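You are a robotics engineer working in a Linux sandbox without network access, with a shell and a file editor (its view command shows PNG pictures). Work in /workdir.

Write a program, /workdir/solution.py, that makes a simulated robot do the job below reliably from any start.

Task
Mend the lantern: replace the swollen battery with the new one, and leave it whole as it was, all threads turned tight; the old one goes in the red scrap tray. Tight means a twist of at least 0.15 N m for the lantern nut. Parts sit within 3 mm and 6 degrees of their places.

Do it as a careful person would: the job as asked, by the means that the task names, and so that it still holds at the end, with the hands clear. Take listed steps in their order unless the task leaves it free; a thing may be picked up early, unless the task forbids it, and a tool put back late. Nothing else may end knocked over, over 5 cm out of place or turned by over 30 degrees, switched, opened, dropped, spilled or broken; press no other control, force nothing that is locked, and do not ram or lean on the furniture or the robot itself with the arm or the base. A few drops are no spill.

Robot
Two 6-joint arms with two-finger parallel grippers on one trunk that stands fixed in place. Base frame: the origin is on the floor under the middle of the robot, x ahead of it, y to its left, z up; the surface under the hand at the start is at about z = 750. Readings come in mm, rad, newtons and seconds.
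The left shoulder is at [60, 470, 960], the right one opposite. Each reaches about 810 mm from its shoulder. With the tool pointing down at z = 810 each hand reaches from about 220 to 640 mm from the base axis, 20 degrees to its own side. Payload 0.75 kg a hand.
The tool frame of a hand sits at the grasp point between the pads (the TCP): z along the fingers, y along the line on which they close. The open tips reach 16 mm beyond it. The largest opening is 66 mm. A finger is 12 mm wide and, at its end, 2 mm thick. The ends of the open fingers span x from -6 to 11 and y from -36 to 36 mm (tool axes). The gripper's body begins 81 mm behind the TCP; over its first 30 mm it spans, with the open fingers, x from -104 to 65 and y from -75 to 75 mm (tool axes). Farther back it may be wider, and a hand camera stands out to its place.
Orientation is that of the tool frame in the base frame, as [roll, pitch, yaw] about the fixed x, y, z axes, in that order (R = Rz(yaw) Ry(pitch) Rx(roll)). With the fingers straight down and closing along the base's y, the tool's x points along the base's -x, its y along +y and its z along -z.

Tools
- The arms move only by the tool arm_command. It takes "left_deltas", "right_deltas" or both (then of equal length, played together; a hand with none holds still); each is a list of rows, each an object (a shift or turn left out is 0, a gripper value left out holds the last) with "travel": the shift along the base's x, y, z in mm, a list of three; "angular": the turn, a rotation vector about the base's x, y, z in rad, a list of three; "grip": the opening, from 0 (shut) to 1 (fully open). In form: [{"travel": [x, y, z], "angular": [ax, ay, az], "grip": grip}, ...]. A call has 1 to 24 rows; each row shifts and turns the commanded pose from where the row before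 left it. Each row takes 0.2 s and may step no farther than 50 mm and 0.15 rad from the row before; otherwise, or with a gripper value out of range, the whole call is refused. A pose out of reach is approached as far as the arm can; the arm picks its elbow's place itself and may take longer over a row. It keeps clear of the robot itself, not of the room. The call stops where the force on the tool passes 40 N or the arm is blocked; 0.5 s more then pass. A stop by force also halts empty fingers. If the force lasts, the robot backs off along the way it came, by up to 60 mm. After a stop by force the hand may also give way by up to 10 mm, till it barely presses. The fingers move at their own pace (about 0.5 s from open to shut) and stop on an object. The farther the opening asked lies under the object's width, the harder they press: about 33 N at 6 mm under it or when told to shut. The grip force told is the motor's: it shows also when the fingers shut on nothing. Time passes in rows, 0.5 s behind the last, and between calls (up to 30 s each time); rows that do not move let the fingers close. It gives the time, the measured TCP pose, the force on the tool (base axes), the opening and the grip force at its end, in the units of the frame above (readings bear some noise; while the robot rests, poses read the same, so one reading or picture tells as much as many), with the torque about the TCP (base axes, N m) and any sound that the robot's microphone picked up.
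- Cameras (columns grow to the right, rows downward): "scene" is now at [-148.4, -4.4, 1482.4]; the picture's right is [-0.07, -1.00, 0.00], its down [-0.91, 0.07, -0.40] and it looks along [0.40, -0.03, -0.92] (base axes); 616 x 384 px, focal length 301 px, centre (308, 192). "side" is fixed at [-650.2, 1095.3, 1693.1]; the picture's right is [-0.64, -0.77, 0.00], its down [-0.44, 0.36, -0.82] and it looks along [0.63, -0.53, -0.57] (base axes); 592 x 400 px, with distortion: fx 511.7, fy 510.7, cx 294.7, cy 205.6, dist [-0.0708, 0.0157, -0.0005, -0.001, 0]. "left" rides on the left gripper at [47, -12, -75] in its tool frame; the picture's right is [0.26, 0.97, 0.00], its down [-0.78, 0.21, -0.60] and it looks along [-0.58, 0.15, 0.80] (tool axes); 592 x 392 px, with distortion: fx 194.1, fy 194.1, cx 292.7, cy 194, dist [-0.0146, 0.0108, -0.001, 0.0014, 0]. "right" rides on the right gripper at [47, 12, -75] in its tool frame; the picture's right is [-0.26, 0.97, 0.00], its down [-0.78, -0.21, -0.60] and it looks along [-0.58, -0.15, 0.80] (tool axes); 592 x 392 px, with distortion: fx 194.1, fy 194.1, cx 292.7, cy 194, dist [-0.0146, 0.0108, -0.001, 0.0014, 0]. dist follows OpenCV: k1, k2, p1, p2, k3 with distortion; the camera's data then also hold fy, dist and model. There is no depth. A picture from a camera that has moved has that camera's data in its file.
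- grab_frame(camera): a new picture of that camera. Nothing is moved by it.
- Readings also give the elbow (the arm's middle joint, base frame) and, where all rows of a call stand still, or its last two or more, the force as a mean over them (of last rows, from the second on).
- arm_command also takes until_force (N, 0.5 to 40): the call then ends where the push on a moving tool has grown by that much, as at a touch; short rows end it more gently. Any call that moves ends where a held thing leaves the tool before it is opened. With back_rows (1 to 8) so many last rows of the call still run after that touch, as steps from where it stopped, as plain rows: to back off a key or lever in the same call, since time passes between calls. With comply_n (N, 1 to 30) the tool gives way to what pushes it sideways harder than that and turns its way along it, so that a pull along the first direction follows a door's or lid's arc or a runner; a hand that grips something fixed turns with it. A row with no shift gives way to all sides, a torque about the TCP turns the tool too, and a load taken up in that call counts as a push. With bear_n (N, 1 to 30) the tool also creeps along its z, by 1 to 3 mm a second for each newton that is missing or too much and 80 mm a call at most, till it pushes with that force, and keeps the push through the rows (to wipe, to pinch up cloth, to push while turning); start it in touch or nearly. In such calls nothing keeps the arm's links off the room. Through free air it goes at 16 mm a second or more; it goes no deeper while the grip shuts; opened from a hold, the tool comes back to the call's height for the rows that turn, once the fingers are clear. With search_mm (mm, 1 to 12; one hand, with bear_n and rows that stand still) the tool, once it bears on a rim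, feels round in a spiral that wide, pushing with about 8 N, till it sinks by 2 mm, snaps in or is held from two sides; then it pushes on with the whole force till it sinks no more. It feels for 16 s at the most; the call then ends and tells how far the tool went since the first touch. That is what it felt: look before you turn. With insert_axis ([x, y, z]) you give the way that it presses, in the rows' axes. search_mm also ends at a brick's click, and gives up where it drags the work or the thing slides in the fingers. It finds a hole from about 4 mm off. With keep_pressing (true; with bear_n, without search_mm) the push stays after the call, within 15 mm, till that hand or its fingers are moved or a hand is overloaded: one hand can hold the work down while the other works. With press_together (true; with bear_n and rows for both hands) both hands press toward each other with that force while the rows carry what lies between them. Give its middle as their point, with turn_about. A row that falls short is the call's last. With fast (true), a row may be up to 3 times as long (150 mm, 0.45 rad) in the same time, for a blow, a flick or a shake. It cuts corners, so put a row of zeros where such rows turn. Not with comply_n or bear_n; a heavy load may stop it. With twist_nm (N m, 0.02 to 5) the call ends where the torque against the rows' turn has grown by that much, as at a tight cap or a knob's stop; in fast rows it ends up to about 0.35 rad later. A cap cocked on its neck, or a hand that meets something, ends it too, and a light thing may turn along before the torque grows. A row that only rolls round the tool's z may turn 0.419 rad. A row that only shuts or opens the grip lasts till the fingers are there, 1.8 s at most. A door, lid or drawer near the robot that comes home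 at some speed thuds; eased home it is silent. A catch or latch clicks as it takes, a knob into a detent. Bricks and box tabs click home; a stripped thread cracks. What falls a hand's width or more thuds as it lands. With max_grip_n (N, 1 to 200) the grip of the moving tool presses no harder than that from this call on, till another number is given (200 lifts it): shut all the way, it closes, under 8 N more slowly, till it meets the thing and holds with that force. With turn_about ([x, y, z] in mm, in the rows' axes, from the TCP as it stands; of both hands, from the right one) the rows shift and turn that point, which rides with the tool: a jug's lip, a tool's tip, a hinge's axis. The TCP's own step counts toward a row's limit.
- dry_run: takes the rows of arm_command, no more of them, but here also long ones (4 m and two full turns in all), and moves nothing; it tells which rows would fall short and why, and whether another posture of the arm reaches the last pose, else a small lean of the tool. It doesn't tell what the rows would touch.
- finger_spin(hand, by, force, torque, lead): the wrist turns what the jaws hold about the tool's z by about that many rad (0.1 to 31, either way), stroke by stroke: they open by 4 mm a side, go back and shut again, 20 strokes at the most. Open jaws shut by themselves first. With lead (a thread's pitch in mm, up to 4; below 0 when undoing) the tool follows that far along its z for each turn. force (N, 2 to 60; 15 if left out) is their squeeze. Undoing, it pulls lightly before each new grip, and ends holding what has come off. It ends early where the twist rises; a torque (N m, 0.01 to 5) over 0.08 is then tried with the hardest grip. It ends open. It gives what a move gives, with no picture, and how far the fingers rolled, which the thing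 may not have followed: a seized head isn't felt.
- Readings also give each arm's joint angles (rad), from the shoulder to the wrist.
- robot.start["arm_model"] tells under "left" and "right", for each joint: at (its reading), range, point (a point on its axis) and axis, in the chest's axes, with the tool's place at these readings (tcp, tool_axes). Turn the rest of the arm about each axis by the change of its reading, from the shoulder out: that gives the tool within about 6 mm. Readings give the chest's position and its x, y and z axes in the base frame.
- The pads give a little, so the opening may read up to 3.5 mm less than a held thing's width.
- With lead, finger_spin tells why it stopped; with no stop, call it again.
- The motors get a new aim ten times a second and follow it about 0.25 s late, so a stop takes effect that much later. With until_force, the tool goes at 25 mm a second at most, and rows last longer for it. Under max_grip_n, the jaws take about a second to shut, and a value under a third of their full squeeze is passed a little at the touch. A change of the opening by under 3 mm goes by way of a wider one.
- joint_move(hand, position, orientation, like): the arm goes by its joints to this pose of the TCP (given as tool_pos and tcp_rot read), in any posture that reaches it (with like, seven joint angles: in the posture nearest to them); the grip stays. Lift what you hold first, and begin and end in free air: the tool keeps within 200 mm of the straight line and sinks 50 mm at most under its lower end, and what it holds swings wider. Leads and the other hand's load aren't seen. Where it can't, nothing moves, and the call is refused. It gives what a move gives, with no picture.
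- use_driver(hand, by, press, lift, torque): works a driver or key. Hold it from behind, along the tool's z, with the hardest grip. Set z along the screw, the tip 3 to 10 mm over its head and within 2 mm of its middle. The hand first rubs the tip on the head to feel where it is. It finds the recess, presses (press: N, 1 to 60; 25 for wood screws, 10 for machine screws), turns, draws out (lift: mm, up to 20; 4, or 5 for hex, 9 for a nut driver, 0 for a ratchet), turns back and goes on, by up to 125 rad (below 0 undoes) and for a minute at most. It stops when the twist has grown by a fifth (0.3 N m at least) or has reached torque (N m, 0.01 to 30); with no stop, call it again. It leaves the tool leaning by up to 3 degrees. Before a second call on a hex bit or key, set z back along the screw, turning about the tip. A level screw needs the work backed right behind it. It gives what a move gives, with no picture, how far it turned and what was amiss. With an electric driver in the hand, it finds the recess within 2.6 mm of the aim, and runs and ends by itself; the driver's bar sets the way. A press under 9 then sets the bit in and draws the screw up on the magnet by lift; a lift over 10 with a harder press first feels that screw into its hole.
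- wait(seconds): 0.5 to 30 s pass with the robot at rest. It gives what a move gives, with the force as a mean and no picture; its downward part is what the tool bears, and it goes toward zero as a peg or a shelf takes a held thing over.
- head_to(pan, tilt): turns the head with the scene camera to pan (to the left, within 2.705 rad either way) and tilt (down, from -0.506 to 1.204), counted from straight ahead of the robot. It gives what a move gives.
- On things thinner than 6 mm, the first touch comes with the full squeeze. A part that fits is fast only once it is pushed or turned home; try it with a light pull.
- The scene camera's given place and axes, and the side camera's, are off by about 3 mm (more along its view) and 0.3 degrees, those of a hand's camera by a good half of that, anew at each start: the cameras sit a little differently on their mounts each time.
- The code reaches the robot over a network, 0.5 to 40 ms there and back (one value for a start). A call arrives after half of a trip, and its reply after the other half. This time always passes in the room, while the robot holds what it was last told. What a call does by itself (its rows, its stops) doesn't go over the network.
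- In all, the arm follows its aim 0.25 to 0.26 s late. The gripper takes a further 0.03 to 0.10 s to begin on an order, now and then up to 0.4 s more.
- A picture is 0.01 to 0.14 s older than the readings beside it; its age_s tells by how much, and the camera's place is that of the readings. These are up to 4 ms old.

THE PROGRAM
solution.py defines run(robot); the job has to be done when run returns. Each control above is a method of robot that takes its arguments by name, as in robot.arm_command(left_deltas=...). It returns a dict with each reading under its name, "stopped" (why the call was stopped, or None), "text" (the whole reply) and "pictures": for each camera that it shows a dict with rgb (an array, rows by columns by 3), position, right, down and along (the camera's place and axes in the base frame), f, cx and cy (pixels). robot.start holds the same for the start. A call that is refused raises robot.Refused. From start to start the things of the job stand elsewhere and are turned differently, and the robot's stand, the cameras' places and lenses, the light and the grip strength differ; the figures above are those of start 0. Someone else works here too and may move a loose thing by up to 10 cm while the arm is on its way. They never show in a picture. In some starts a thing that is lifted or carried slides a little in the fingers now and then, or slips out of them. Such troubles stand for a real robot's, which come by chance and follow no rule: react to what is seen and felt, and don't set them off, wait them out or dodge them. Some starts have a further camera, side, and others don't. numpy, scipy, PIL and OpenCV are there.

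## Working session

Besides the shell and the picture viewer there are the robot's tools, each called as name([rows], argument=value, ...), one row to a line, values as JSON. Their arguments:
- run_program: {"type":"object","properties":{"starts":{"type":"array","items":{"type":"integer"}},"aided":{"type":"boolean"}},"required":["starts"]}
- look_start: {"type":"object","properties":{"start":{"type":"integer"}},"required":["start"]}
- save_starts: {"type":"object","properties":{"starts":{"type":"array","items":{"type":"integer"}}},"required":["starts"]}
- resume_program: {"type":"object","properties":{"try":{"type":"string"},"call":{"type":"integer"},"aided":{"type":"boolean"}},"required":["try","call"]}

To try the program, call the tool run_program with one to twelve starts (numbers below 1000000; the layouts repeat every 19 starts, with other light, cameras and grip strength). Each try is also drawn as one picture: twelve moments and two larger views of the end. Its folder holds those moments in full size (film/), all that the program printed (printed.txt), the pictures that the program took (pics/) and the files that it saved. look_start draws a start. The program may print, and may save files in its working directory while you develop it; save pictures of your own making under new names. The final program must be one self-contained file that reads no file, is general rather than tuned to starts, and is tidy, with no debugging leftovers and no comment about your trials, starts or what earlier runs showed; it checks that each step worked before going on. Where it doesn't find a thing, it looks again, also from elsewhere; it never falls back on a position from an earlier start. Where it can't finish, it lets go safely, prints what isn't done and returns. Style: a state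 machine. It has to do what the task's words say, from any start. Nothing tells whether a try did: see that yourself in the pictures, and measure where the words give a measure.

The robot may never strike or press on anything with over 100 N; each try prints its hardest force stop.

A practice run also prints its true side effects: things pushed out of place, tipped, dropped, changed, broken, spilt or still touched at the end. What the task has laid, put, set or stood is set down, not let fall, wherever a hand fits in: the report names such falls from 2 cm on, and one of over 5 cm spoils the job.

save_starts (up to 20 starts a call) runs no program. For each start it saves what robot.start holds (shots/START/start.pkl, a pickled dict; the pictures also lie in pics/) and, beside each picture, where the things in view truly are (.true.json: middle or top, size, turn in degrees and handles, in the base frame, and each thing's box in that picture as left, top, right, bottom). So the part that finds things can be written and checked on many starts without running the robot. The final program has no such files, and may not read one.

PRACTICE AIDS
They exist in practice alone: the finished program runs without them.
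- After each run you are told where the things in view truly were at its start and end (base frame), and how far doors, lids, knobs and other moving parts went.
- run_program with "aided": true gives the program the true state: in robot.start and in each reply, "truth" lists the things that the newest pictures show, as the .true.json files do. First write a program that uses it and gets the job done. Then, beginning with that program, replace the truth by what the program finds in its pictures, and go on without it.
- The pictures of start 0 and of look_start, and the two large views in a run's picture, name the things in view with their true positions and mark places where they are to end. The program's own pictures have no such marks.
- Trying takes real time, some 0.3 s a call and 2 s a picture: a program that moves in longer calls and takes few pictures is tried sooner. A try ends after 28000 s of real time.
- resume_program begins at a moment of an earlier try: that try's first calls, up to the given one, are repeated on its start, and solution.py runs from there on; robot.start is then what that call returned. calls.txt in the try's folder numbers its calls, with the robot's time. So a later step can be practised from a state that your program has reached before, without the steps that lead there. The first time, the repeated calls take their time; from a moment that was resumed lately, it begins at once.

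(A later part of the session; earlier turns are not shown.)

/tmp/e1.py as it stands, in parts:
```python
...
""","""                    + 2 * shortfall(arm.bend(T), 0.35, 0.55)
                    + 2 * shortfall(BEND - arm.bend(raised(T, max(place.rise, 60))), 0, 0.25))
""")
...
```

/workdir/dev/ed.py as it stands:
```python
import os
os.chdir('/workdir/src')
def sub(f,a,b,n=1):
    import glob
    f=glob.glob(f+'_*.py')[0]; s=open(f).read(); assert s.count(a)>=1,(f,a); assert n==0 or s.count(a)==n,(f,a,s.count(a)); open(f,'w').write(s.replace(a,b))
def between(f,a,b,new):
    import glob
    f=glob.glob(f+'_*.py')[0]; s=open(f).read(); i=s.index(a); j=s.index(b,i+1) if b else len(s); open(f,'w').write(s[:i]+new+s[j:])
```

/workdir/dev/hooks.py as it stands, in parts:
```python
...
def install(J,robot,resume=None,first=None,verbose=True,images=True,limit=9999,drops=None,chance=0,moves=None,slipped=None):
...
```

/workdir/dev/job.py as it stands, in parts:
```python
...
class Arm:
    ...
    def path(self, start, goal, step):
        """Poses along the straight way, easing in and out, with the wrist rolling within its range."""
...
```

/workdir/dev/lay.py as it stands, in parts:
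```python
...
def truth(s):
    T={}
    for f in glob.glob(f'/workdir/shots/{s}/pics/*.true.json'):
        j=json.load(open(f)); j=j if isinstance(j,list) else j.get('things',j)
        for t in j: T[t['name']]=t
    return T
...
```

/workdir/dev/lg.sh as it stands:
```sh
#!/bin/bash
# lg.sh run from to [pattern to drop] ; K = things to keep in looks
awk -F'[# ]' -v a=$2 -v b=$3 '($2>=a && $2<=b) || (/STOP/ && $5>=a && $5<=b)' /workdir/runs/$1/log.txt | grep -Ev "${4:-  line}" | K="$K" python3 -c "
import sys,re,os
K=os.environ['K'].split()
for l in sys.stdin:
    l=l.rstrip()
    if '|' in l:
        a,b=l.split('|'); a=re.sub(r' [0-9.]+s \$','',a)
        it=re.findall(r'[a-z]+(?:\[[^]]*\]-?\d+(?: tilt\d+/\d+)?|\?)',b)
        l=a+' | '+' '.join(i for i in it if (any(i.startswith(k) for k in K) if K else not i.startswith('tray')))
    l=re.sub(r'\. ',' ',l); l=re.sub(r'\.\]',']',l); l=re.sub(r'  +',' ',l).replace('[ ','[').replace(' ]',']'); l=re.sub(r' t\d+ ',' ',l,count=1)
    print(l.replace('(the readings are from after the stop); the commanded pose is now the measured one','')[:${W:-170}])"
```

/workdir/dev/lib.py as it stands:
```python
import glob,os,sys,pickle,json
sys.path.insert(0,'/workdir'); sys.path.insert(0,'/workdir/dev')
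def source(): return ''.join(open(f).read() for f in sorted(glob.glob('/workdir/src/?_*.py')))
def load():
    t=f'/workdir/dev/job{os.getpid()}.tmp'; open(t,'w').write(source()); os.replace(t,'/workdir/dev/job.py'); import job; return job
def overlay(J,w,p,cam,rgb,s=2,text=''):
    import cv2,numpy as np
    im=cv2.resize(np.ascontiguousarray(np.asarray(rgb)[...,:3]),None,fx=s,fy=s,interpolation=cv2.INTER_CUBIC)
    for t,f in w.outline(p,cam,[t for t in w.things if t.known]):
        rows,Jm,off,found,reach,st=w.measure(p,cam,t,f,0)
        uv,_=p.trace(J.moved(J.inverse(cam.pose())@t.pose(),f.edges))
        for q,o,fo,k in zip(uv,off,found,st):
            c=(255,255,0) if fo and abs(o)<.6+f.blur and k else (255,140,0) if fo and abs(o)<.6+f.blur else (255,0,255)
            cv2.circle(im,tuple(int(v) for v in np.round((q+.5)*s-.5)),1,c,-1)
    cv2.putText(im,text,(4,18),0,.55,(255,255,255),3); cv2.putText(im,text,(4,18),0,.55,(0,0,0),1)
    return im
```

```bash
cd /workdir/dev; sed -i 's/max(place.rise, 60)/max(place.rise, 40)/' /tmp/e1.py; python - < /tmp/e1.py; cd /workdir/dev; export OMP_NUM_THREADS=1; (python t_plan.py 0 1 2 3 4 5 6 7 8 > /tmp/p1.txt &  python t_plan.py 9 10 11 12 13 14 15 16 17 18 > /tmp/p2.txt; wait); cat /tmp/p1.txt /tmp/p2.txt | cut -c1-260; K="deck" W=200 /workdir/dev/lg.sh 027_start44 290 360 "  line" | head -40
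```

```text
0 wall 273 sweep 5.3 nut:l0.0[393. 198.] glo:l0.0[373.  98.] dec:l-0.4[372. 298.] swo:l0.4> new:l-0.2> dec:l-0.4> glo:l0.0> 7s
1 wall 221 sweep 5.3 nut:l0.0[263. -82.] glo:l-0.2[380. -25.] dec:l-0.4[346. 193.] swo:l-0.2[260. -22.] swo:r-0.2> new:l-0.2> dec:l-0.4> glo:l-0.2> 35s
2 wall 229 sweep 5.3 nut:l0.0[342. -19.] glo:l0.0[363. 303.] dec:l-0.4[277. 248.] swo:l-0.2[271. -13.] swo:r-0.2> new:l-0.2> dec:l-0.4> glo:l0.0> 18s
3 wall 273 sweep 5.3 nut:l0.0[399.  76.] glo:l-0.2[418. 186.] dec:l-0.4[439. -44.] swo:l-0.2[379.   6.] swo:r-0.2> new:l-0.2> dec:l-0.4> glo:l-0.2> 10s
4 wall 301 sweep 5.3 nut:l0.0[282. 207.] glo:l0.0[425. 101.] dec:l-0.2[392. 190.] swo:l-0.2[299. -53.] swo:r-0.2> new:r-0.2[299. -53.] new:l-0.2> dec:l-0.2> glo:l0.0> 11s
5 wall 271 sweep 5.3 nut:l0.0[383.   1.] glo:l0.0[250. -52.] dec:l-0.4[316.  45.] swo:l-0.2[246.  49.] swo:r-0.2> new:l-0.2> dec:l-0.4> glo:l0.0> 18s
6 wall 227 sweep 5.3 nut:l0.0[306. 183.] glo:l0.0[406. 182.] dec:r-0.4[354. -88.] swo:l-0.2[435.   2.] swo:r-0.2> new:l-0.2> dec:r-0.4> glo:l0.0> 10s
7 wall 271 sweep 5.3 nut:l0.0[482.  81.] glo:l0.0[463. 161.] dec:l-0.4[414. 272.] swo:l-0.2[351.  -7.] swo:r-0.2> new:l-0.2> dec:l-0.4> glo:l0.0> 12s
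8 wall 263 sweep 3.8 nut:l0.0[407.  60.] glo:l0.0[272. 175.] dec:l-0.4[306.  76.] swo:l0.0[279.  -5.] swo:r-0.2> new:r-0.2[270. -25.] new:l0.0> dec:l-0.4> glo:l0.0> 12s
9 wall 219 sweep 5.3 nut:l0.0[509.  90.] glo:l-0.2[459.  90.] dec:r-0.4[448. -60.] swo:l-0.2[358. -49.] swo:r-0.2> new:r-0.2[348. -49.] new:l-0.2> dec:r-0.4> glo:l-0.2> 40s
10 wall 229 sweep 5.3 nut:l0.0[294. 173.] glo:l-0.2[275. 113.] dec:l-0.4[373. 185.] swo:r0.0> new:r-0.2[269. -57.] new:l-0.2> dec:l-0.4> glo:l-0.2> 14s
11 wall 249 sweep 5.3 nut:l0.0[442. 257.] glo:l0.0[343. 249.] dec:l-0.4[325.  78.] swo:l-0.2[312. -23.] swo:r-0.2> new:l-0.2> dec:l-0.4> glo:l0.0> 10s
12 wall 231 sweep 5.3 nut:l0.0[441. 272.] glo:l-0.2[418. 203.] dec:l-0.4[413.  73.] swo:l-0.2[400. -17.] swo:r-0.2> new:l0.0> dec:l-0.4> glo:l-0.2> 8s
13 wall 223 sweep 5.3 nut:l0.0[371. 222.] glo:l0.0[381. 162.] dec:l-0.4[291. 233.] swo:l-0.2[241. -47.] swo:r-0.2> new:l0.0> dec:l-0.4> glo:l0.0> 22s
14 wall 235 sweep 5.3 nut:l0.0[500. 192.] glo:l-0.2[440. 195.] dec:l-0.4[400. -54.] swo:l-0.2[384.  37.] swo:r-0.4> new:r-0.4[384.  37.] new:l-0.2> dec:l-0.4> glo:l-0.2> 15s
15 wall 275 sweep 5.3 nut:l0.0[419. 261.] glo:l0.0[429. 191.] dec:l-0.4[339. 270.] swo:l-0.2[401.   0.] swo:r-0.2> new:l-0.2> dec:l-0.4> glo:l0.0> 10s
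16 wall 239 sweep 5.3 nut:l0.0[255. -91.] glo:l0.0[385.   0.] dec:l0.0[344. 150.] swo:l0.0[255. -31.] swo:r-0.2> new:r-0.2[255. -31.] new:l0.0> dec:l0.0> glo:l0.0> 38s
17 wall 219 sweep 5.3 nut:l0.0[277. 107.] glo:l0.0[416. 338.] dec:l-0.4[417. 128.] swo:l-0.2[287.  27.] swo:r-0.2> new:l-0.2> dec:l-0.4> glo:l0.0> 22s
18 wall 231 sweep 5.3 nut:l0.0[395. 230.] glo:l0.0[379.  50.] dec:l-0.4[294. 298.] swo:l-0.2[270. -13.] swo:r-0.2> new:l0.0> dec:l-0.4> glo:l0.0> 11s
#290 look r [442.5 -282.6 860.5] y66.2 t22.9 g43.1 | deck[-1.3 -8.4 0]-1
#290 STATE fit_new_battery
#290 plan new battery ('left', 'lean -0.20', '[329.9 45.9 761] y-81.4 t0.0') 0.0s
#295 look l [445.7 99.8 1097.2] y-54.6 t11.5 g43.4 | deck[-1.1 -8.8 0]-1
#297 look l [459 94 861.4] y-54.5 t11.6 g43.4 | deck[-1.4 -10.7 0]-1
#303 lower 22.0..0.0 -> 1.5
#304 look l [457.1 92.7 824.3] y-54.4 t11.3 g43.4 | 
#305 grip 0 -> 33.3
#307 look l [455.8 93.5 840.1] y-54.4 t11.0 g33.3 | 
#307 plan new battery ('left', 'lean -0.19', '[329.2 51.3 761] y-81.9 t0.0') 0.0s
#310 PRACTICE DROP new lift 168 far 43
#310 SETBACK fit_new_battery Setback('practice drop')
#310 RECOVER
#315 look head | deck[-1.2 -10.2 0]-1
#315 STATE fit_new_battery
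#315 plan new battery ('left', 'lean -0.19', '[329.3 51.2 761] y-81.9 t0.0') 0.0s
#318 look l [327 54.2 1107.6] y-81.7 t10.9 g33.3 | deck[-1.2 -10.2 0]-1
#320 look l [330.4 50.8 885.7] y-81.9 t10.6 g33.3 | deck[-1 -10 0]-1
#333 lower 57.0..-10.0 -> 1.4
#334 look l [329.8 50.9 829.7] y-81.9 t11.1 g33.3 | deck[-1 -10.1 0]-1
#334 seated new battery [0.6 -1.2 1.4] -0.3
#336 grip 43 -> 43.1
#338 look l [330.1 50.3 870.3] y-82.2 t10.9 g43.1 | deck[-1 -10.1 0]-1
#338 STATE fit_deck
#338 plan lantern deck ('right', 'lean -0.40', '[333.2 24.8 806] y-81.7 t0.0') 0.0s
#343 look r [348.8 -91.1 1097.2] y90.5 t23.0 g38.1 | deck[-1.1 -10 0]-1
#345 DOUBT lantern deck
#345 look r [349.3 -90.1 866.4] y90.5 t22.7 g38.1 | 
#345 SETBACK fit_deck Doubt('the lantern deck is not where it was')
#345 RECOVER
#347 grip 38.1 -> 38.1
#353 look head | 
#355 look head | deck[-0.8 -9.6 0]-1
#355 RETRIEVED lantern deck None [417 -89.6 756] axis [-0 -0 100] truly ([418.0, -80.0, 795.0], 'yaw', 1.0, 'tilt', 0)
#355 STATE fit_deck
#355 plan lantern deck ('right', 'lean -0.40', '[333.2 24.5 806] y-81.8 t0.0') 0.0s
#357 look r [417.4 -87.7 1096.4] y90.3 t22.7 g38.1 | deck[-1.1 -9.5 0]-1
#359 look r [416.8 -91.1 866.3] y90.3 t23.1 g38.1 | deck[-1.3 -9.5 0]-1
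```

```bash
cd /workdir/dev; cat lay.py | head -20; cat > mkl.py <<'E'
"""mkl.py start=dict(...) ... : hook options for each start of the next (aided) batch, told apart by layout"""
import sys,shutil
from lib import *
load()
from lay import truth
opts={}
for a in sys.argv[1:]:
    s,o=a.split('=',1); T=truth(int(s)%19); opts[tuple(T['lantern nut']['centre'][:2])+tuple(T['new battery']['centre'][:2])]=o
open('/workdir/solution.py','w').write(f'''import sys,glob,os
sys.path.insert(0,'/workdir/dev')
import job as J, hooks, numpy as np
OPTS={opts!r}
def run(robot):
    T={{t['name']:t for t in robot.start['truth']}}
    def far(k): return sum(np.linalg.norm(np.array(T[n]['centre'][:2])-k[i:i+2]) for n,i in (('lantern nut',0),('new battery',2)) if n in T and 'centre' in T[n])
    k=min(OPTS,key=far); opt=OPTS[k] if far(k)<15 else 'dict()'
    print(opt,far(k))
    hooks.install(J,robot,**eval(opt)).run()
''')
E
python mkl.py "36=dict(limit=900,drops=dict(old=[None,(200,0,70,.55)]))" "30=dict(limit=900,drops=dict(old=[None,(200,0,70,.55)]))" "42=dict(limit=900,drops=dict(old=[None,(200,0,70,.55)]))" "26=dict(limit=900,drops=dict(new=[(200,0,30,.55)]))" "53=dict(limit=900,drops=dict(nut=[(200,0,60,0)]))"; cat ../solution.py; head -1 ../runs/027_start{26,30,36,42}/printed.txt
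```

```text
import pickle,numpy as np,json,glob
def truth(s):
    T={}
    for f in glob.glob(f'/workdir/shots/{s}/pics/*.true.json'):
        j=json.load(open(f)); j=j if isinstance(j,list) else j.get('things',j)
        for t in j: T[t['name']]=t
    return T
if __name__=='__main__':
  for s in range(19):
    T=truth(s)
    g=lambda n:tuple(int(v) for v in(*T[n]['centre'][:2],T[n]['yaw'])) if n in T else None
    r=lambda n,sy: int(np.hypot(T[n]['centre'][0]-60,T[n]['centre'][1]-sy)) if n in T else -1
    print(s,'B',g('blue repair board'),'L',g('lantern nut'),T['lantern nut']['centre'][2],r('lantern nut',470),r('lantern nut',-470),'N',g('new battery'),r('new battery',470),r('new battery',-470),'T',g('red scrap tray'),r('red scrap tray',-470),'F',g('lantern leaflet'))
import sys,glob,os
sys.path.insert(0,'/workdir/dev')
import job as J, hooks, numpy as np
OPTS={(342.0, 245.0, 367.0, 24.0): 'dict(limit=900,drops=dict(old=[None,(200,0,70,.55)]))', (407.0, 87.0, 304.0, 155.0): 'dict(limit=900,drops=dict(old=[None,(200,0,70,.55)]))', (331.0, 60.0, 335.0, -122.0): 'dict(limit=900,drops=dict(old=[None,(200,0,70,.55)]))', (367.0, 134.0, 497.0, 258.0): 'dict(limit=900,drops=dict(new=[(200,0,30,.55)]))', (358.0, 118.0, 333.0, -15.0): 'dict(limit=900,drops=dict(nut=[(200,0,60,0)]))'}
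def run(robot):
    T={t['name']:t for t in robot.start['truth']}
    def far(k): return sum(np.linalg.norm(np.array(T[n]['centre'][:2])-k[i:i+2]) for n,i in (('lantern nut',0),('new battery',2)) if n in T and 'centre' in T[n])
    k=min(OPTS,key=far); opt=OPTS[k] if far(k)<15 else 'dict()'
    print(opt,far(k))
    hooks.install(J,robot,**eval(opt)).run()
==> ../runs/027_start26/printed.txt <==
dict(limit=640,drops=dict(new=[(200,0,30,.55)]))

==> ../runs/027_start30/printed.txt <==
dict(limit=380,drops=dict(old=[None,(200,0,70,.55)]))

==> ../runs/027_start36/printed.txt <==
dict(limit=380,drops=dict(old=[None,(200,0,70,.55)]))

==> ../runs/027_start42/printed.txt <==
dict(limit=380,drops=dict(old=[None,(200,0,70,.55)]))
```

run_program(starts=[26,30,36,42,53], aided=true)

```text
start 26: the program ran to its end; ended at 2217 s after 900 calls; force stops 0; side effects: none; picture: runs/029_start26/film.png
truly, at the start (base frame, mm): lantern base middle [366.0, 134.0, 830.0], turned -82.0 degrees; new battery middle [497.0, 258.0, 788.0], turned 24.0 degrees; lantern deck middle [367.0, 134.0, 845.0], turned -82.0 degrees; lantern globe middle [367.0, 134.0, 864.0], turned -82.0 degrees; lantern nut middle [367.0, 134.0, 906.0], turned -82.0 degrees; red scrap tray inside top [475.0, -197.0, 754.0], turned -82.0 degrees; blue repair board middle [419.0, 145.0, 754.0], turned -91.0 degrees; red scrap tray middle [475.0, -197.0, 765.0], turned -82.0 degrees; tweezers middle [579.0, 22.0, 755.0], turned 76.0 degrees; tweezer leaf middle [581.0, 9.0, 754.0], turned to -0.0 degrees (shut 0.0, open 4.0)
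truly, at the end (base frame, mm): lantern base middle [361.0, 134.0, 830.0], turned -83.0 degrees; new battery middle [360.0, 161.0, 793.0], turned -83.0 degrees; lantern deck middle [362.0, 134.0, 845.0], turned -83.0 degrees; lantern globe middle [362.0, 134.0, 864.0], turned -82.0 degrees; lantern nut middle [362.0, 135.0, 908.0], turned 110.0 degrees; swollen battery middle [486.0, -194.0, 786.0], turned -149.0 degrees; red scrap tray inside top [476.0, -197.0, 754.0], turned -82.0 degrees; blue repair board middle [419.0, 145.0, 754.0], turned -90.0 degrees; tweezers middle [579.0, 22.0, 755.0], turned 76.0 degrees; red probe lead middle [610.0, 113.0, 753.0]; red test probe middle [645.0, 96.0, 755.0], turned 96.0 degrees; red tester clip middle [638.0, 249.0, 755.0], turned -93.0 degrees; black probe lead middle [653.0, 215.0, 754.0]; red probe plug middle [652.0, 222.0, 754.0], turned -93.0 degrees; amber screwdriver middle [714.0, 143.0, 757.0], turned -151.0 degrees; faulty led board middle [687.0, 212.0, 778.0], turned -104.0 degrees
truly, parts that move: tweezer leaf turns from 0 (shut) to 4 (open) degrees: -0 at the start, -0 to -0 on the way, -0 at the end; iron strip switch turns from -12 (shut) to 12 (open) degrees: -12 at the start, -12 to -12 on the way, -12 at the end; pump release button slides from 0 (shut) to 3 (open) mm: -0 at the start, -0 to -0 on the way, -0 at the end
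dict(limit=900,drops=dict(new=[(200,0,30,.55)])) 0.0
fit_new_battery: practice drop
fit_new_battery: the fingers were held up over the new battery
fit_new_battery: the fingers were held up over the new battery
fit_new_battery: not found: new battery
fit_new_battery: the fingers were held up over the new battery
fit_new_battery: the new battery is not well in hand
fit_new_battery: the goal has moved

start 30: the program ran to its end; ended at 1006 s after 650 calls; force stops 0; side effects: none; picture: runs/029_start30/film.png
truly, at the start (base frame, mm): lantern base middle [406.0, 86.0, 830.0], turned -83.0 degrees; new battery middle [304.0, 155.0, 788.0], turned -103.0 degrees; lantern deck middle [407.0, 87.0, 845.0], turned -83.0 degrees; lantern globe middle [407.0, 87.0, 864.0], turned -83.0 degrees; lantern nut middle [407.0, 87.0, 906.0], turned -83.0 degrees; red scrap tray inside top [358.0, -193.0, 754.0], turned -95.0 degrees; red scrap tray middle [358.0, -193.0, 765.0], turned -95.0 degrees; blue repair board middle [366.0, 139.0, 754.0], turned -86.0 degrees; tweezers middle [529.0, 22.0, 755.0], turned 76.0 degrees; tweezer leaf middle [531.0, 9.0, 754.0], turned to -0.0 degrees (shut 0.0, open 4.0)
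truly, at the end (base frame, mm): lantern base middle [396.0, 93.0, 830.0], turned -90.0 degrees; new battery middle [397.0, 119.0, 793.0], turned -89.0 degrees; lantern deck middle [397.0, 93.0, 845.0], turned -90.0 degrees; lantern globe middle [397.0, 92.0, 864.0], turned -90.0 degrees; lantern nut middle [397.0, 93.0, 906.0], turned -131.0 degrees; swollen battery middle [363.0, -196.0, 765.0], turned -107.0 degrees; red scrap tray inside top [359.0, -198.0, 754.0], turned -94.0 degrees; lantern leaflet middle [363.0, 606.0, 883.0], turned -95.0 degrees; short stand iron plug middle [537.0, -530.0, 801.0], turned 90.0 degrees; iron strip switch middle [536.0, -475.0, 781.0], turned to -12.0 degrees (shut -12.0, open 12.0); spring stand iron plug middle [537.0, -590.0, 801.0], turned 90.0 degrees; red scrap tray middle [359.0, -198.0, 765.0], turned -94.0 degrees
truly, parts that move: tweezer leaf turns from 0 (shut) to 4 (open) degrees: -0 at the start, -0 to -0 on the way, -0 at the end; iron strip switch turns from -12 (shut) to 12 (open) degrees: -12 at the start, -12 to -12 on the way, -12 at the end; pump release button slides from 0 (shut) to 3 (open) mm: -0 at the start, -0 to -0 on the way, -0 at the end
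dict(limit=900,drops=dict(old=[None,(200,0,70,.55)])) 0.0
scrap_old_battery: practice drop
start_nut: the lantern nut is not where it was
The nut is on by 6.2 turns and tight with 0.21 N m.
The lantern is mended.

start 36: the program ran to its end; ended at 848 s after 562 calls; force stops 0; side effects: none; picture: runs/029_start36/film.png
truly, at the start (base frame, mm): lantern base middle [341.0, 246.0, 830.0], turned -112.0 degrees; new battery middle [367.0, 24.0, 789.0], turned -15.0 degrees; lantern deck middle [342.0, 245.0, 845.0], turned -112.0 degrees; lantern globe middle [342.0, 245.0, 864.0], turned -112.0 degrees; lantern nut middle [342.0, 245.0, 906.0], turned -112.0 degrees; red scrap tray inside top [385.0, -129.0, 754.0], turned -98.0 degrees; lantern leaflet middle [351.0, 654.0, 883.0], turned -92.0 degrees; red scrap tray middle [385.0, -129.0, 765.0], turned -98.0 degrees; blue repair board middle [353.0, 210.0, 754.0], turned -90.0 degrees; tweezers middle [529.0, 72.0, 755.0], turned 76.0 degrees; tweezer leaf middle [531.0, 59.0, 754.0], turned to -0.0 degrees (shut 0.0, open 4.0); black crocodile clip middle [523.0, 611.0, 754.0], turned 176.0 degrees; black tester clip middle [596.0, 360.0, 755.0], turned -56.0 degrees; green hook clip lead middle [621.0, 500.0, 752.0]; green hook clip middle [539.0, 655.0, 753.0], turned 99.0 degrees; yellow hook clip lead middle [625.0, 503.0, 752.0]
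truly, at the end (base frame, mm): lantern base middle [329.0, 253.0, 830.0], turned -115.0 degrees; new battery middle [342.0, 276.0, 793.0], turned -115.0 degrees; lantern deck middle [329.0, 252.0, 845.0], turned -115.0 degrees; lantern globe middle [329.0, 252.0, 864.0], turned -117.0 degrees; lantern nut middle [330.0, 252.0, 906.0], turned 121.0 degrees; swollen battery middle [389.0, -127.0, 765.0], turned 27.0 degrees; red scrap tray inside top [386.0, -129.0, 754.0], turned -98.0 degrees; lantern leaflet middle [351.0, 654.0, 883.0], turned -92.0 degrees; short stand iron plug middle [537.0, -480.0, 801.0], turned 90.0 degrees; spring stand iron plug middle [537.0, -540.0, 801.0], turned 90.0 degrees; iron strip switch middle [536.0, -425.0, 781.0], turned to -12.0 degrees (shut -12.0, open 12.0); blue repair board middle [353.0, 210.0, 754.0], turned -90.0 degrees
truly, parts that move: tweezer leaf turns from 0 (shut) to 4 (open) degrees: -0 at the start, -0 to -0 on the way, -0 at the end; iron strip switch turns from -12 (shut) to 12 (open) degrees: -12 at the start, -12 to -12 on the way, -12 at the end; pump release button slides from 0 (shut) to 3 (open) mm: -0 at the start, -0 to -0 on the way, -0 at the end
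dict(limit=900,drops=dict(old=[None,(200,0,70,.55)])) 0.0
scrap_old_battery: practice drop
The nut is on by 6.3 turns and tight with 0.34 N m.
The lantern is mended.

start 42: the program ran to its end; ended at 1177 s after 793 calls; force stops 0; side effects: none; picture: runs/029_start42/film.png
truly, at the start (base frame, mm): lantern base middle [330.0, 59.0, 830.0], turned -65.0 degrees; new battery middle [335.0, -122.0, 788.0], turned 83.0 degrees; lantern deck middle [331.0, 60.0, 845.0], turned -65.0 degrees; lantern globe middle [331.0, 60.0, 864.0], turned -65.0 degrees; lantern nut middle [331.0, 60.0, 906.0], turned -65.0 degrees; red scrap tray inside top [370.0, -286.0, 754.0], turned -109.0 degrees; blue repair board middle [360.0, 34.0, 754.0], turned -88.0 degrees; red scrap tray middle [370.0, -286.0, 765.0], turned -109.0 degrees; tweezers middle [529.0, -78.0, 755.0], turned 76.0 degrees; tweezer leaf middle [531.0, -91.0, 754.0], turned to -0.0 degrees (shut 0.0, open 4.0); driver chip middle [533.0, 30.0, 751.0], turned -50.0 degrees; red probe lead middle [555.0, 12.0, 753.0]; red tester clip middle [584.0, 152.0, 755.0], turned -98.0 degrees; black probe lead middle [596.0, 119.0, 754.0]; red probe plug middle [595.0, 124.0, 754.0], turned -98.0 degrees; black tester clip middle [596.0, 209.0, 755.0], turned -56.0 degrees
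truly, at the end (base frame, mm): lantern base middle [328.0, 65.0, 830.0], turned -72.0 degrees; new battery middle [321.0, 90.0, 793.0], turned -72.0 degrees; lantern deck middle [329.0, 65.0, 845.0], turned -72.0 degrees; lantern globe middle [329.0, 65.0, 864.0], turned -71.0 degrees; lantern nut middle [329.0, 66.0, 906.0], turned 142.0 degrees; swollen battery middle [373.0, -285.0, 765.0], turned -151.0 degrees; red scrap tray inside top [370.0, -286.0, 754.0], turned -109.0 degrees; lantern leaflet middle [370.0, 550.0, 883.0], turned -92.0 degrees; red scrap tray middle [370.0, -286.0, 765.0], turned -109.0 degrees; black crocodile clip middle [523.0, 461.0, 754.0], turned 176.0 degrees; iron strip switch middle [536.0, -575.0, 781.0], turned to -12.0 degrees (shut -12.0, open 12.0); short stand iron plug middle [537.0, -630.0, 801.0], turned 90.0 degrees; green hook clip middle [539.0, 505.0, 753.0], turned 99.0 degrees; yellow hook clip middle [551.0, 507.0, 753.0], turned 96.0 degrees; red hook clip middle [565.0, 496.0, 753.0], turned 103.0 degrees
truly, parts that move: tweezer leaf turns from 0 (shut) to 4 (open) degrees: -0 at the start, -0 to -0 on the way, -0 at the end; iron strip switch turns from -12 (shut) to 12 (open) degrees: -12 at the start, -12 to -12 on the way, -12 at the end; pump release button slides from 0 (shut) to 3 (open) mm: -0 at the start, -0 to -0 on the way, -0 at the end
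dict(limit=900,drops=dict(old=[None,(200,0,70,.55)])) 0.0
scrap_old_battery: practice drop
fit_new_battery: no arm can bring the new battery to a free spot
fit_new_battery: the goal has moved
The nut is on by 6.3 turns and tight with 0.29 N m.
The lantern is mended.

start 53: the program ran to its end; ended at 912 s after 669 calls; force stops 0; side effects: none; picture: runs/029_start53/film.png
truly, at the start (base frame, mm): lantern base middle [357.0, 118.0, 830.0], turned -75.0 degrees; new battery middle [333.0, -15.0, 788.0], turned -118.0 degrees; lantern deck middle [358.0, 118.0, 845.0], turned -75.0 degrees; lantern globe middle [358.0, 118.0, 864.0], turned -75.0 degrees; lantern nut middle [358.0, 118.0, 906.0], turned -75.0 degrees; red scrap tray inside top [447.0, -163.0, 754.0], turned -85.0 degrees; blue repair board middle [366.0, 152.0, 754.0], turned -90.0 degrees; red scrap tray middle [447.0, -163.0, 765.0], turned -85.0 degrees; red tester clip middle [584.0, 252.0, 755.0], turned -98.0 degrees; black tester clip middle [596.0, 310.0, 755.0], turned -56.0 degrees; red probe plug middle [595.0, 224.0, 754.0], turned -98.0 degrees; black probe lead middle [596.0, 219.0, 754.0]; driver chip middle [533.0, 130.0, 751.0], turned -50.0 degrees; black probe plug middle [624.0, 298.0, 754.0], turned -56.0 degrees; faulty led board middle [637.0, 212.0, 778.0], turned -104.0 degrees; red probe lead middle [555.0, 112.0, 753.0]
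truly, at the end (base frame, mm): lantern base middle [356.0, 127.0, 830.0], turned -101.0 degrees; new battery middle [362.0, 152.0, 793.0], turned -101.0 degrees; lantern deck middle [357.0, 127.0, 845.0], turned -101.0 degrees; lantern globe middle [357.0, 127.0, 864.0], turned -101.0 degrees; lantern nut middle [357.0, 127.0, 906.0], turned 106.0 degrees; swollen battery middle [452.0, -160.0, 786.0], turned 28.0 degrees; red scrap tray inside top [448.0, -163.0, 754.0], turned -85.0 degrees; lantern leaflet middle [363.0, 643.0, 883.0], turned -93.0 degrees; short stand iron plug middle [537.0, -530.0, 801.0], turned 90.0 degrees; iron strip switch middle [536.0, -475.0, 781.0], turned to -12.0 degrees (shut -12.0, open 12.0); spring stand iron plug middle [537.0, -590.0, 801.0], turned 90.0 degrees; black crocodile clip middle [523.0, 561.0, 754.0], turned 176.0 degrees; blue repair board middle [366.0, 152.0, 754.0], turned -90.0 degrees
truly, parts that move: iron strip switch turns from -12 (shut) to 12 (open) degrees: -12 at the start, -12 to -12 on the way, -12 at the end; tweezer leaf turns from 0 (shut) to 4 (open) degrees: -0 at the start, -0 to -0 on the way, -0 at the end; pump release button slides from 0 (shut) to 3 (open) mm: -0 at the start, -0 to -0 on the way, -0 at the end
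dict(limit=900,drops=dict(nut=[(200,0,60,0)])) 0.0
unscrew_nut: practice drop
remove_deck: the lantern deck has left the fingers
tighten_nut: the turn failed: the nut has left the fingers
tighten_nut: the turn failed: the nut has left the fingers
tighten_nut: the turn failed: the nut has left the fingers
tighten_nut: the turn failed: the nut has left the fingers
The nut is on by 7.1 turns and tight with 0.24 N m.
The lantern is mended.
```

```bash
cd /workdir; grep -E "STATE|SETBACK|RETRIEVED|PRACTICE|turn |pull" runs/029_start53/log.txt | cut -c1-170 | tail -75
```

```text
#0 t0 STATE survey
#13 t22 STATE unscrew_nut
#30 t49   turn [5.3, 10.0] thread 5.46 nutz 142.9 yaw -75.0 gap 26.7 tq -0.02
#42 t65   turn [5.3, 10.0] thread 4.61 nutz 143.7 yaw -75.0 gap 26.2 tq 0.03
#52 t81   turn [5.3, 10.0] thread 3.77 nutz 144.5 yaw -75.1 gap 26.2 tq -0.07
#65 t98   turn [5.3, 10.0] thread 2.93 nutz 145.3 yaw -74.9 gap 26.2 tq -0.07
#74 t112   turn [5.3, 10.0] thread 2.09 nutz 146.2 yaw -74.8 gap 26.2 tq -0.05
#84 t127   turn [5.3, 10.0] thread 1.24 nutz 147.1 yaw -74.8 gap 26.2 tq -0.06
#89 t133   pull: in hand False
#101 t149   turn [5.3, 10.0] thread 0.40 nutz 147.9 yaw -74.8 gap 26.7 tq -0.07
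#107 t155   pull: in hand False
#118 t171   turn [5.3, 10.0] thread -0.44 nutz 148.8 yaw -75.1 gap 26.7 tq 0.01
#121 t174   pull: in hand True
#123 t179 PRACTICE DROP nut lift 4 far 66
#123 t179 SETBACK unscrew_nut Setback('practice drop')
#136 t195 RETRIEVED lantern nut None [441.2 187.6 756. ] axis [ -0.  -0. 100.] truly ([436.0, 188.0, 764.0], 'yaw', 133.0, 'tilt', 0)
#136 t195 STATE unscrew_nut
#136 t195 STATE remove_globe
#164 t231 STATE remove_deck
#178 t252 SETBACK remove_deck Setback('the lantern deck has left the fingers')
#189 t267 RETRIEVED lantern deck lantern base [354.4 122.3 807.2] axis [ -0.  -0. 100.] truly ([349.0, 123.0, 845.0], 'yaw', -75.0, 'tilt', 0)
#189 t267 STATE remove_deck
#218 t302 STATE find_old_battery
#222 t308 STATE scrap_old_battery
#302 t422 STATE fit_new_battery
#344 t478 STATE fit_deck
#396 t542 STATE fit_globe
#440 t597 STATE start_nut
#469 t632   turn [-5.3, 4.0] thread 0.84 nutz 147.5 yaw -74.9 gap 27.0 tq 0.07
#474 t638   pull: in hand False
#474 t638 STATE screw_nut
#482 t651   turn [-5.3, 10.0] thread 1.68 nutz 146.5 yaw -75.7 gap 26.7 tq 0.09
#493 t666   turn [-5.3, 10.0] thread 2.53 nutz 145.8 yaw -75.9 gap 26.2 tq 0.11
#501 t679   turn [-5.3, 10.0] thread 3.37 nutz 144.9 yaw -76.0 gap 26.2 tq 0.07
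#510 t693   turn [-5.3, 10.0] thread 4.21 nutz 144.0 yaw -76.0 gap 26.2 tq 0.12
#518 t706   turn [-5.3, 10.0] thread 5.05 nutz 143.2 yaw -76.0 gap 26.2 tq 0.11
#518 t706 STATE tighten_nut
#527 t718   turn [-0.6, 14.0] thread 5.15 nutz 143.0 yaw -75.7 gap 26.2 tq 0.07
#528 t720   turn [-0.6, 14.0] thread 5.24 nutz 143.0 yaw -75.7 gap 26.2 tq 0.06
#529 t722   turn [-0.6, 14.0] thread 5.34 nutz 142.9 yaw -75.7 gap 26.2 tq 0.02
#530 t724   turn [-0.6, 14.0] thread 5.43 nutz 142.8 yaw -75.7 gap 26.2 tq 0.07
#531 t726   turn [-0.6, 14.0] thread 5.53 nutz 142.7 yaw -75.7 gap 26.2 tq 0.11
#532 t728   turn [-0.6, 14.0] thread 5.62 nutz 142.6 yaw -75.7 gap 26.2 tq 0.08
#533 t730   turn [-0.6, 14.0] thread 5.72 nutz 142.5 yaw -75.7 gap 26.2 tq 0.07
#534 t733   turn [-0.6, 14.0] thread 5.81 nutz 142.4 yaw -75.7 gap 26.2 tq 0.16
#535 t734   turn [-0.5, 14.0] thread 5.89 nutz 142.3 yaw -75.7 gap 26.2 tq 0.09
#543 t746   turn [-0.6, 14.0] thread 5.99 nutz 142.4 yaw -76.2 gap 26.2 tq 0.06
#544 t748   turn [-0.6, 14.0] thread 6.08 nutz 142.3 yaw -76.2 gap 26.2 tq 0.17
#545 t750   turn [-0.6, 14.0] thread 6.18 nutz 142.2 yaw -76.2 gap 26.7 tq 0.3
#546 t752   turn [-0.25, 14.0] thread 6.22 nutz 142.1 yaw -76.2 gap 25.9 tq 0.22
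#547 t754   turn [-0.25, 14.0] thread 6.26 nutz 142.1 yaw -76.2 gap 25.1 tq 0.25
#548 t755   turn [-0.25, 14.0] thread 6.30 nutz 142.1 yaw -76.2 gap 24.8 tq 0.22
#549 t757   turn [-0.25, 14.0] thread 6.34 nutz 142.0 yaw -76.2 gap 22.7 tq 0.11
#550 t758 SETBACK tighten_nut Setback('the turn failed: the nut has left the fingers')
#558 t768 STATE tighten_nut
#573 t789   turn [-0.6, 14.0] thread 6.47 nutz 142.1 yaw -93.3 gap 25.4 tq 0.29
#574 t790   turn [-0.25, 14.0] thread 6.51 nutz 142.0 yaw -93.3 gap 23.8 tq 0.21
#575 t792 SETBACK tighten_nut Setback('the turn failed: the nut has left the fingers')
#583 t801 STATE tighten_nut
#596 t820   turn [-0.6, 14.0] thread 6.65 nutz 142.0 yaw -98.3 gap 25.9 tq 0.35
#597 t821   turn [-0.25, 14.0] thread 6.69 nutz 141.9 yaw -98.3 gap 23.8 tq 0.25
#598 t822 SETBACK tighten_nut Setback('the turn failed: the nut has left the fingers')
#606 t833 STATE tighten_nut
#620 t851   turn [-0.6, 14.0] thread 6.82 nutz 141.9 yaw -89.6 gap 25.9 tq 0.33
#621 t853   turn [-0.25, 14.0] thread 6.86 nutz 141.9 yaw -89.6 gap 23.8 tq 0.22
#622 t854 SETBACK tighten_nut Setback('the turn failed: the nut has left the fingers')
#630 t864 STATE tighten_nut
#644 t884   turn [-0.6, 14.0] thread 6.99 nutz 141.8 yaw -92.1 gap 25.9 tq 0.34
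#645 t885   turn [-0.25, 14.0] thread 7.04 nutz 141.8 yaw -92.1 gap 24.0 tq 0.26
#658 t898   turn [-0.25, 14.0] thread 7.07 nutz 141.8 yaw -98.9 gap 26.2 tq 0.39
#659 t900   turn [-0.25, 14.0] thread 7.11 nutz 141.7 yaw -98.9 gap 26.7 tq 0.29
#659 t900 STATE inspect
```

```bash
cd /workdir; awk -F'[# ]' '$2>=518 && $2<=551 || $2>=570 && $2<=577 || $2>=640 && $2<=660' runs/029_start53/raw.txt | cut -c1-190; K="base nut" W=170 dev/lg.sh 029_start53 518 660 | grep -E "look|grip"
```

```text
#518 l n18 d[ -3.5   3.1 -26.4] a[  116.   365. -5286.] -> [351.7, 124.6, 918.1] j[  892   401  1492   -52  1271 -2649] g26.2 F[2.4, -3.1, 17.6] T0.11 
#519 l n1 d[ 3.2 -3.4 18.6] a[-31. -28.  12.] -> [351.4, 124.3, 918.2] j[  894   401  1492   -54  1271 -2646] g26.2 F[-5.4, 7.4, -0.7] T0.01 
#520 l n1 d[0. 0. 0.] a[0. 0. 0.] -> [351.4, 124.1, 918.3] j[  895   401  1491   -58  1271 -2644] g56.2 F[-1.5, 3.0, -1.5] T-0.01 
#521 l n2 d[ 0.4 -1.3 12.6] a[-15. -18.   2.] -> [351.2, 124.0, 919.2] j[  897   401  1487   -59  1278 -2642] g56.2 F[0.6, 0.3, -5.8] T0.0 
#522 l n16 d[0. 0. 0.] a[-304.  -84. 5265.] -> [352.2, 122.8, 923.4] j[ 895  396 1482  -56 1279 2630] g56.2 F[7.0, -9.2, -1.3] T0.02 
#524 l n2 d[ -0.5   2.6 -21.4] a[25. 30.  3.] -> [352.8, 125.5, 918.2] j[ 890  396 1499  -54 1262 2625] g56.2 F[-0.3, -1.5, 3.3] T0.0 
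#525 l n2 d[-2.  -3.7  1.9] a[-3. -2. -1.] -> [351.5, 124.6, 916.8] j[ 892  400 1499  -54 1264 2627] g56.2 F[-5.8, 7.6, -1.1] T-0.12 
#526 l n1 d[0. 0. 0.] a[0. 0. 0.] -> [350.6, 124.3, 916.8] j[ 894  401 1497  -51 1264 2627] g26.2 F[-5.0, 8.2, -0.1] T-0.05 
#527 l n10 d[ -3.1   7.1 -18.2] a[  38.   71. -600.] -> [351.3, 124.5, 916.4] j[ 892  401 1499  -51 1262 2033] g26.2 F[2.6, -3.0, 18.4] T0.07 
#528 l n8 d[0. 0. 0.] a[   2.   44. -598.] -> [351.2, 124.5, 916.3] j[ 892  403 1497  -49 1264 1431] g26.2 F[0.8, 0.0, 18.3] T0.06 
#529 l n8 d[0. 0. 0.] a[   2.   44. -598.] -> [351.1, 124.7, 916.1] j[ 890  405 1494  -49 1271  829] g26.2 F[-0.5, 1.7, 14.6] T0.02 
#530 l n8 d[0. 0. 0.] a[   2.   44. -598.] -> [351.2, 124.8, 916.0] j[ 890  405 1494  -49 1271  229] g26.2 F[0.1, 0.4, 16.5] T0.07 
#531 l n8 d[0. 0. 0.] a[   2.   44. -598.] -> [351.4, 125.0, 915.5] j[ 892  405 1494  -51 1271 -367] g26.2 F[3.0, -1.6, 17.3] T0.11 
#532 l n8 d[0. 0. 0.] a[   2.   44. -598.] -> [351.4, 125.0, 915.4] j[ 892  405 1494  -52 1271 -969] g26.2 F[0.9, -1.2, 16.8] T0.08 
#533 l n8 d[0. 0. 0.] a[   2.   44. -598.] -> [351.5, 124.9, 915.3] j[  892   405  1496   -54  1269 -1562] g26.2 F[1.1, -1.9, 19.8] T0.07 
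#534 l n8 d[0. 0. 0.] a[   2.   44. -598.] -> [351.4, 124.9, 915.1] j[  892   403  1499   -54  1264 -2161] g26.2 F[3.0, -2.7, 20.7] T0.16 
#535 l n7 d[0. 0. 0.] a[   1.   37. -499.] -> [351.3, 124.9, 915.0] j[  894   403  1499   -54  1262 -2669] g26.2 F[1.4, -1.1, 17.6] T0.09 
#536 l n1 d[ 4.7 -4.6 22.3] a[-42. -39.   5.] -> [351.4, 124.8, 915.0] j[  894   403  1499   -54  1264 -2669] g26.2 F[-6.1, 7.6, -5.5] T-0.04 
#537 l n1 d[0. 0. 0.] a[0. 0. 0.] -> [352.0, 124.8, 915.9] j[  894   405  1496   -58  1265 -2669] g56.2 F[-4.4, 5.5, -2.5] T-0.01 
#538 l n2 d[ 1.4 -0.9 13.4] a[-15. -15.  -1.] -> [353.1, 123.8, 920.4] j[  894   405  1482   -59  1279 -2669] g56.2 F[-1.6, 0.6, -5.9] T-0.04 
#539 l n16 d[0. 0. 0.] a[-300.  -91. 5289.] -> [353.0, 123.3, 921.3] j[ 894  398 1487  -58 1271 2628] g56.2 F[4.1, -4.7, -2.4] T0.01 
#541 l n2 d[-2.6  0.4 -2.4] a[-5.  7. -3.] -> [351.7, 124.0, 920.1] j[ 894  398 1492  -56 1269 2628] g56.2 F[7.4, -8.5, 0.4] T0.0 
#542 l n1 d[0. 0. 0.] a[0. 0. 0.] -> [351.3, 123.9, 920.2] j[ 894  396 1492  -54 1269 2630] g26.5 F[4.7, -6.3, 0.2] T-0.04 
#543 l n10 d[ -2.9   4.6 -30.1] a[  65.   88. -595.] -> [350.4, 124.1, 920.0] j[ 895  396 1494  -52 1271 2033] g26.2 F[0.1, 0.4, 18.6] T0.06 
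#544 l n8 d[0. 0. 0.] a[   4.   45. -598.] -> [349.9, 124.3, 918.9] j[ 894  398 1496  -51 1271 1442] g26.2 F[-0.8, 1.3, 19.1] T0.17 
#545 l n8 d[0. 0. 0.] a[   4.   45. -598.] -> [349.3, 124.7, 916.5] j[ 894  405 1492  -49 1279  848] g26.7 F[-6.9, 6.8, 12.1] T0.3 
#546 l n5 d[0. 0. 0.] a[   2.   19. -249.] -> [351.7, 128.1, 916.0] j[ 888  407 1492  -54 1283  588] g25.9 F[-1.0, 4.3, 17.2] T0.22 
#547 l n5 d[0. 0. 0.] a[   2.   19. -249.] -> [352.1, 129.9, 915.4] j[ 885  407 1494  -54 1285  339] g25.1 F[-1.5, 5.6, 16.0] T0.25 
#548 l n5 d[0. 0. 0.] a[   2.   19. -249.] -> [354.8, 131.1, 914.7] j[ 881  408 1494  -61 1281   91] g24.8 F[1.2, 4.5, 13.5] T0.22 
#549 l n5 d[0. 0. 0.] a[   2.   19. -249.] -> [356.3, 132.8, 914.5] j[ 878  408 1494  -66 1285 -166] g22.7 F[-0.5, 8.1, 12.3] T0.11 
#550 l n5 d[0. 0. 0.] a[   2.   19. -249.] -> [358.3, 133.5, 914.9] j[ 876  410 1492  -72 1283 -419] g20.0 F[3.0, 5.1, 13.7] T0.06 
#551 l n1 d[11.   4.7 18.8] a[-19. -36.  15.] -> [357.5, 134.1, 915.1] j[ 876  410 1491  -70 1290 -419] g20.0 F[-7.1, 8.6, -0.5] T-0.03 
#570 l n2 d[ 0.3  1.  -8.3] a[15.  9.  0.] -> [364.0, 121.6, 919.0] j[ 876  428 1445  -54 1281 2606] g38.1 F[1.0, -1.8, 5.0] T0.09 
#571 l n2 d[-0.8 -0.2 15.4] a[-22. -14.   0.] -> [363.5, 122.3, 919.1] j[ 876  428 1447  -54 1286 2606] g38.1 F[2.6, -3.5, -2.9] T-0.02 
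#572 l n1 d[0. 0. 0.] a[0. 0. 0.] -> [362.7, 123.4, 919.6] j[ 876  428 1445  -52 1292 2602] g26.2 F[-0.8, 0.3, -0.3] T-0.03 
#573 l n10 d[ -3.5   4.5 -30. ] a[  58.   93. -600.] -> [357.3, 118.5, 918.1] j[ 885  431 1445  -37 1292 2023] g25.4 F[-4.7, -0.1, 16.1] T0.29 
#574 l n5 d[0. 0. 0.] a[   1.   19. -249.] -> [355.4, 118.0, 918.2] j[ 887  431 1445  -33 1297 1766] g23.8 F[-7.3, 1.2, 14.8] T0.21 
#575 l n5 d[0. 0. 0.] a[   1.   19. -249.] -> [354.4, 117.4, 916.8] j[ 890  435 1445  -35 1297 1515] g16.5 F[-5.0, -3.6, 15.9] T0.09 
#576 l n1 d[ -4.4 -10.8  21.3] a[-49. -18.   4.] -> [353.9, 117.0, 916.5] j[ 890  435 1445  -33 1297 1513] g16.5 F[-2.1, 2.2, -0.4] T-0.04 
#577 l n1 d[0. 0. 0.] a[0. 0. 0.] -> [354.0, 117.6, 916.7] j[ 890  435 1445  -35 1300 1513] g38.6 F[-0.1, 1.4, -0.5] T-0.02 
#640 l n4 d[ -0.1   0.3 -12.3] a[12.  9. -1.] -> [367.2, 126.7, 924.1] j[ 864  424 1436  -54 1306 2592] g37.8 F[2.1, -1.1, 3.5] T0.05 
#641 l n4 d[ 0.2 -0.5  1.3] a[-12.  -9.  -1.] -> [366.8, 127.3, 920.5] j[ 864  424 1449  -56 1292 2594] g37.8 F[3.3, -3.0, 2.6] T0.03 
#643 l n1 d[0. 0. 0.] a[0. 0. 0.] -> [366.7, 127.3, 920.4] j[ 864  424 1449  -56 1292 2594] g26.2 F[-1.1, 0.4, 0.7] T-0.02 
#644 l n10 d[ -3.1   4.6 -19.6] a[  49.   81. -596.] -> [360.9, 123.0, 919.0] j[ 874  428 1445  -42 1297 2014] g25.9 F[-6.0, 1.5, 13.8] T0.34 
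#645 l n5 d[0. 0. 0.] a[   2.   19. -249.] -> [358.7, 121.8, 919.0] j[ 880  429 1445  -40 1300 1758] g24.0 F[-7.2, 1.4, 18.1] T0.26 
#646 l n1 d[ -4.2 -10.1  21.3] a[-42. -19.   2.] -> [358.7, 121.7, 919.0] j[ 880  429 1445  -40 1300 1758] g24.0 F[2.1, -3.3, 3.3] T0.02 
#647 l n1 d[0. 0. 0.] a[0. 0. 0.] -> [359.0, 122.1, 918.9] j[ 880  429 1445  -44 1300 1758] g55.9 F[1.6, -3.4, 0.7] T0.05 
#648 l n2 d[ 1.2 -0.8 11.3] a[-12. -15.   1.] -> [359.1, 122.4, 919.6] j[ 880  429 1442  -45 1306 1758] g55.9 F[0.4, -1.3, -4.1] T-0.02 
#649 l n6 d[0. 0. 0.] a[-36. -20. 884.] -> [360.4, 120.9, 923.5] j[ 880  429 1429  -47 1314 2639] g55.9 F[2.2, -1.0, -2.0] T-0.03 
#651 l n2 d[ 3.8  9.2 -7.1] a[  2. -12.  -4.] -> [363.8, 127.4, 915.5] j[ 869  424 1464  -56 1278 2632] g55.9 F[6.1, -9.4, -0.9] T0.09 
#652 l n2 d[-2.5 -1.6  0.1] a[-5.  5.  6.] -> [363.3, 127.1, 915.6] j[ 869  424 1466  -52 1278 2637] g55.9 F[4.3, -4.2, -2.2] T-0.02 
#653 l n2 d[0.1 0.6 0.4] a[ 1. -2. -8.] -> [362.3, 128.0, 915.9] j[ 869  419 1471  -52 1276 2632] g55.9 F[8.2, -8.9, -0.9] T0.06 
#654 l n2 d[ 1.1 -1.5  3.4] a[-6. -5.  6.] -> [362.3, 128.2, 916.7] j[ 869  419 1470  -52 1279 2632] g55.9 F[-0.3, 1.3, -4.9] T0.0 
#655 l n2 d[-2.1  0.6 -1.9] a[ 5. -0. -5.] -> [362.2, 128.2, 917.5] j[ 869  417 1470  -52 1279 2632] g55.9 F[7.9, -9.5, -0.4] T0.03 
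#657 l n1 d[0. 0. 0.] a[0. 0. 0.] -> [362.0, 128.5, 917.7] j[ 869  415 1471  -52 1279 2632] g26.7 F[8.7, -9.3, 0.2] T0.02 
#658 l n7 d[ -1.5   4.9 -30.8] a[  59.   73. -248.] -> [362.7, 128.4, 915.5] j[ 869  424 1464  -54 1286 2414] g26.2 F[-2.7, 3.4, 12.3] T0.39 
#659 l n5 d[0. 0. 0.] a[   1.   20. -249.] -> [360.3, 126.6, 914.8] j[ 873  426 1464  -49 1286 2150] g26.7 F[0.2, -2.6, 16.7] T0.29 
#660 l n1 d[ 1.3 -6.4 21.5] a[-41. -32.  16.] -> [360.2, 126.5, 914.7] j[ 874  426 1464  -49 1286 2150] g26.7 F[0.0, -0.1, -0.3] T0.02 
#520 grip 56.0 -> 56.2
#523 look l [354.2 120.2 924.7] y101.9 t0.2 g56.2 | base[6.2 -0.6 0.5]0 nut[5.6 -0.7 0.1]0
#526 grip 0 -> 26.2
#537 grip 56.0 -> 56.2
#540 look l [355.2 120.7 922.6] y101.8 t0.3 g56.2 | base[6.1 -1 0.5]-0 nut[5.4 -0.9 0.5]0
#542 grip 0 -> 26.5
#552 grip 38 -> 38.1
#558 look head | base[6 -0.7 0.5]1 nut[5.3 -0.7 -0]0
#560 look l [364.8 118.6 1097.8] y102.9 t0.3 g38.1 | base[6 -0.7 0.5]-0 nut[5.4 -0.6 -0]0
#562 look l [366.2 122.3 962.4] y101.8 t0.1 g38.1 | base[6.1 -0.7 0.5]-0 nut[5.3 -0.5 0.1]0
#569 look l [366 119.9 923.4] y101.7 t0.2 g38.1 | base[6.2 -0.7 0.5]-0 nut[5.4 -0.5 0.1]0
#572 grip 0 -> 26.2
#577 grip 38 -> 38.6
#583 look head | base[7.9 -1.1 0.5]4 nut[7.1 -0.9 -0]0
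#585 look l [364.1 123.1 1100.3] y103.0 t0.3 g38.6 | base[6 -0.8 0.5]-0 nut[5.4 -0.6 -0]0
#587 look l [362.1 125.5 960.7] y98.7 t0.2 g38.6 | base[6.1 -0.8 0.5]-0 nut[5.3 -0.5 0.1]0
#594 look l [362.4 123.1 920.8] y98.2 t0.1 g38.6 | base[6.1 -0.8 0.5]-0 nut[5.3 -0.5 0.1]0
#595 grip 0 -> 26.2
#600 grip 38 -> 38.1
#606 look head | base[7.2 -0.7 0.5]-3 nut[6.3 -0.4 -0.1]0
#608 look l [368.7 121.2 1101.2] y103.6 t0.1 g38.1 | base[6.3 -0.6 0.5]-1 nut[5.6 -0.3 -0.1]0
#610 look l [367.7 123.5 956.3] y106.5 t0.2 g38.1 | base[6.4 -0.6 0.5]-1 nut[5.5 -0.3 0]0
#618 look l [370.1 123.3 919.5] y106.4 t0.1 g38.1 | base[6.5 -0.6 0.5]-1 nut[5.6 -0.3 0]0
#619 grip 0 -> 26.2
#624 grip 38 -> 37.8
#630 look head | base[7 -1.1 0.5]2 nut[6.1 -0.8 -0.2]0
#632 look l [369 124.2 1099.4] y103.8 t0.1 g37.8 | base[6.7 -1.1 0.5]0 nut[5.9 -0.7 -0.1]0
#634 look l [368.4 123.8 957.5] y101.7 t0.1 g37.8 | base[6.6 -1.1 0.5]-0 nut[5.8 -0.7 -0.1]0
#642 look l [369 125.1 921.6] y101.6 t0.2 g37.8 | base[6.7 -1.1 0.5]-0 nut[5.8 -0.7 -0.1]0
#643 grip 0 -> 26.2
#647 grip 56.0 -> 55.9
#650 look l [362.5 118.6 924.8] y103.5 t0.7 g55.9 | base[6.4 -0.7 0.5]0 nut[5.5 -0.4 -0.2]0
#656 look l [364.3 125.7 918.8] y103.5 t0.4 g55.9 | base[6.4 -0.6 0.5]0 nut[5.5 -0.3 -0.2]0
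#657 grip 0 -> 26.7
```

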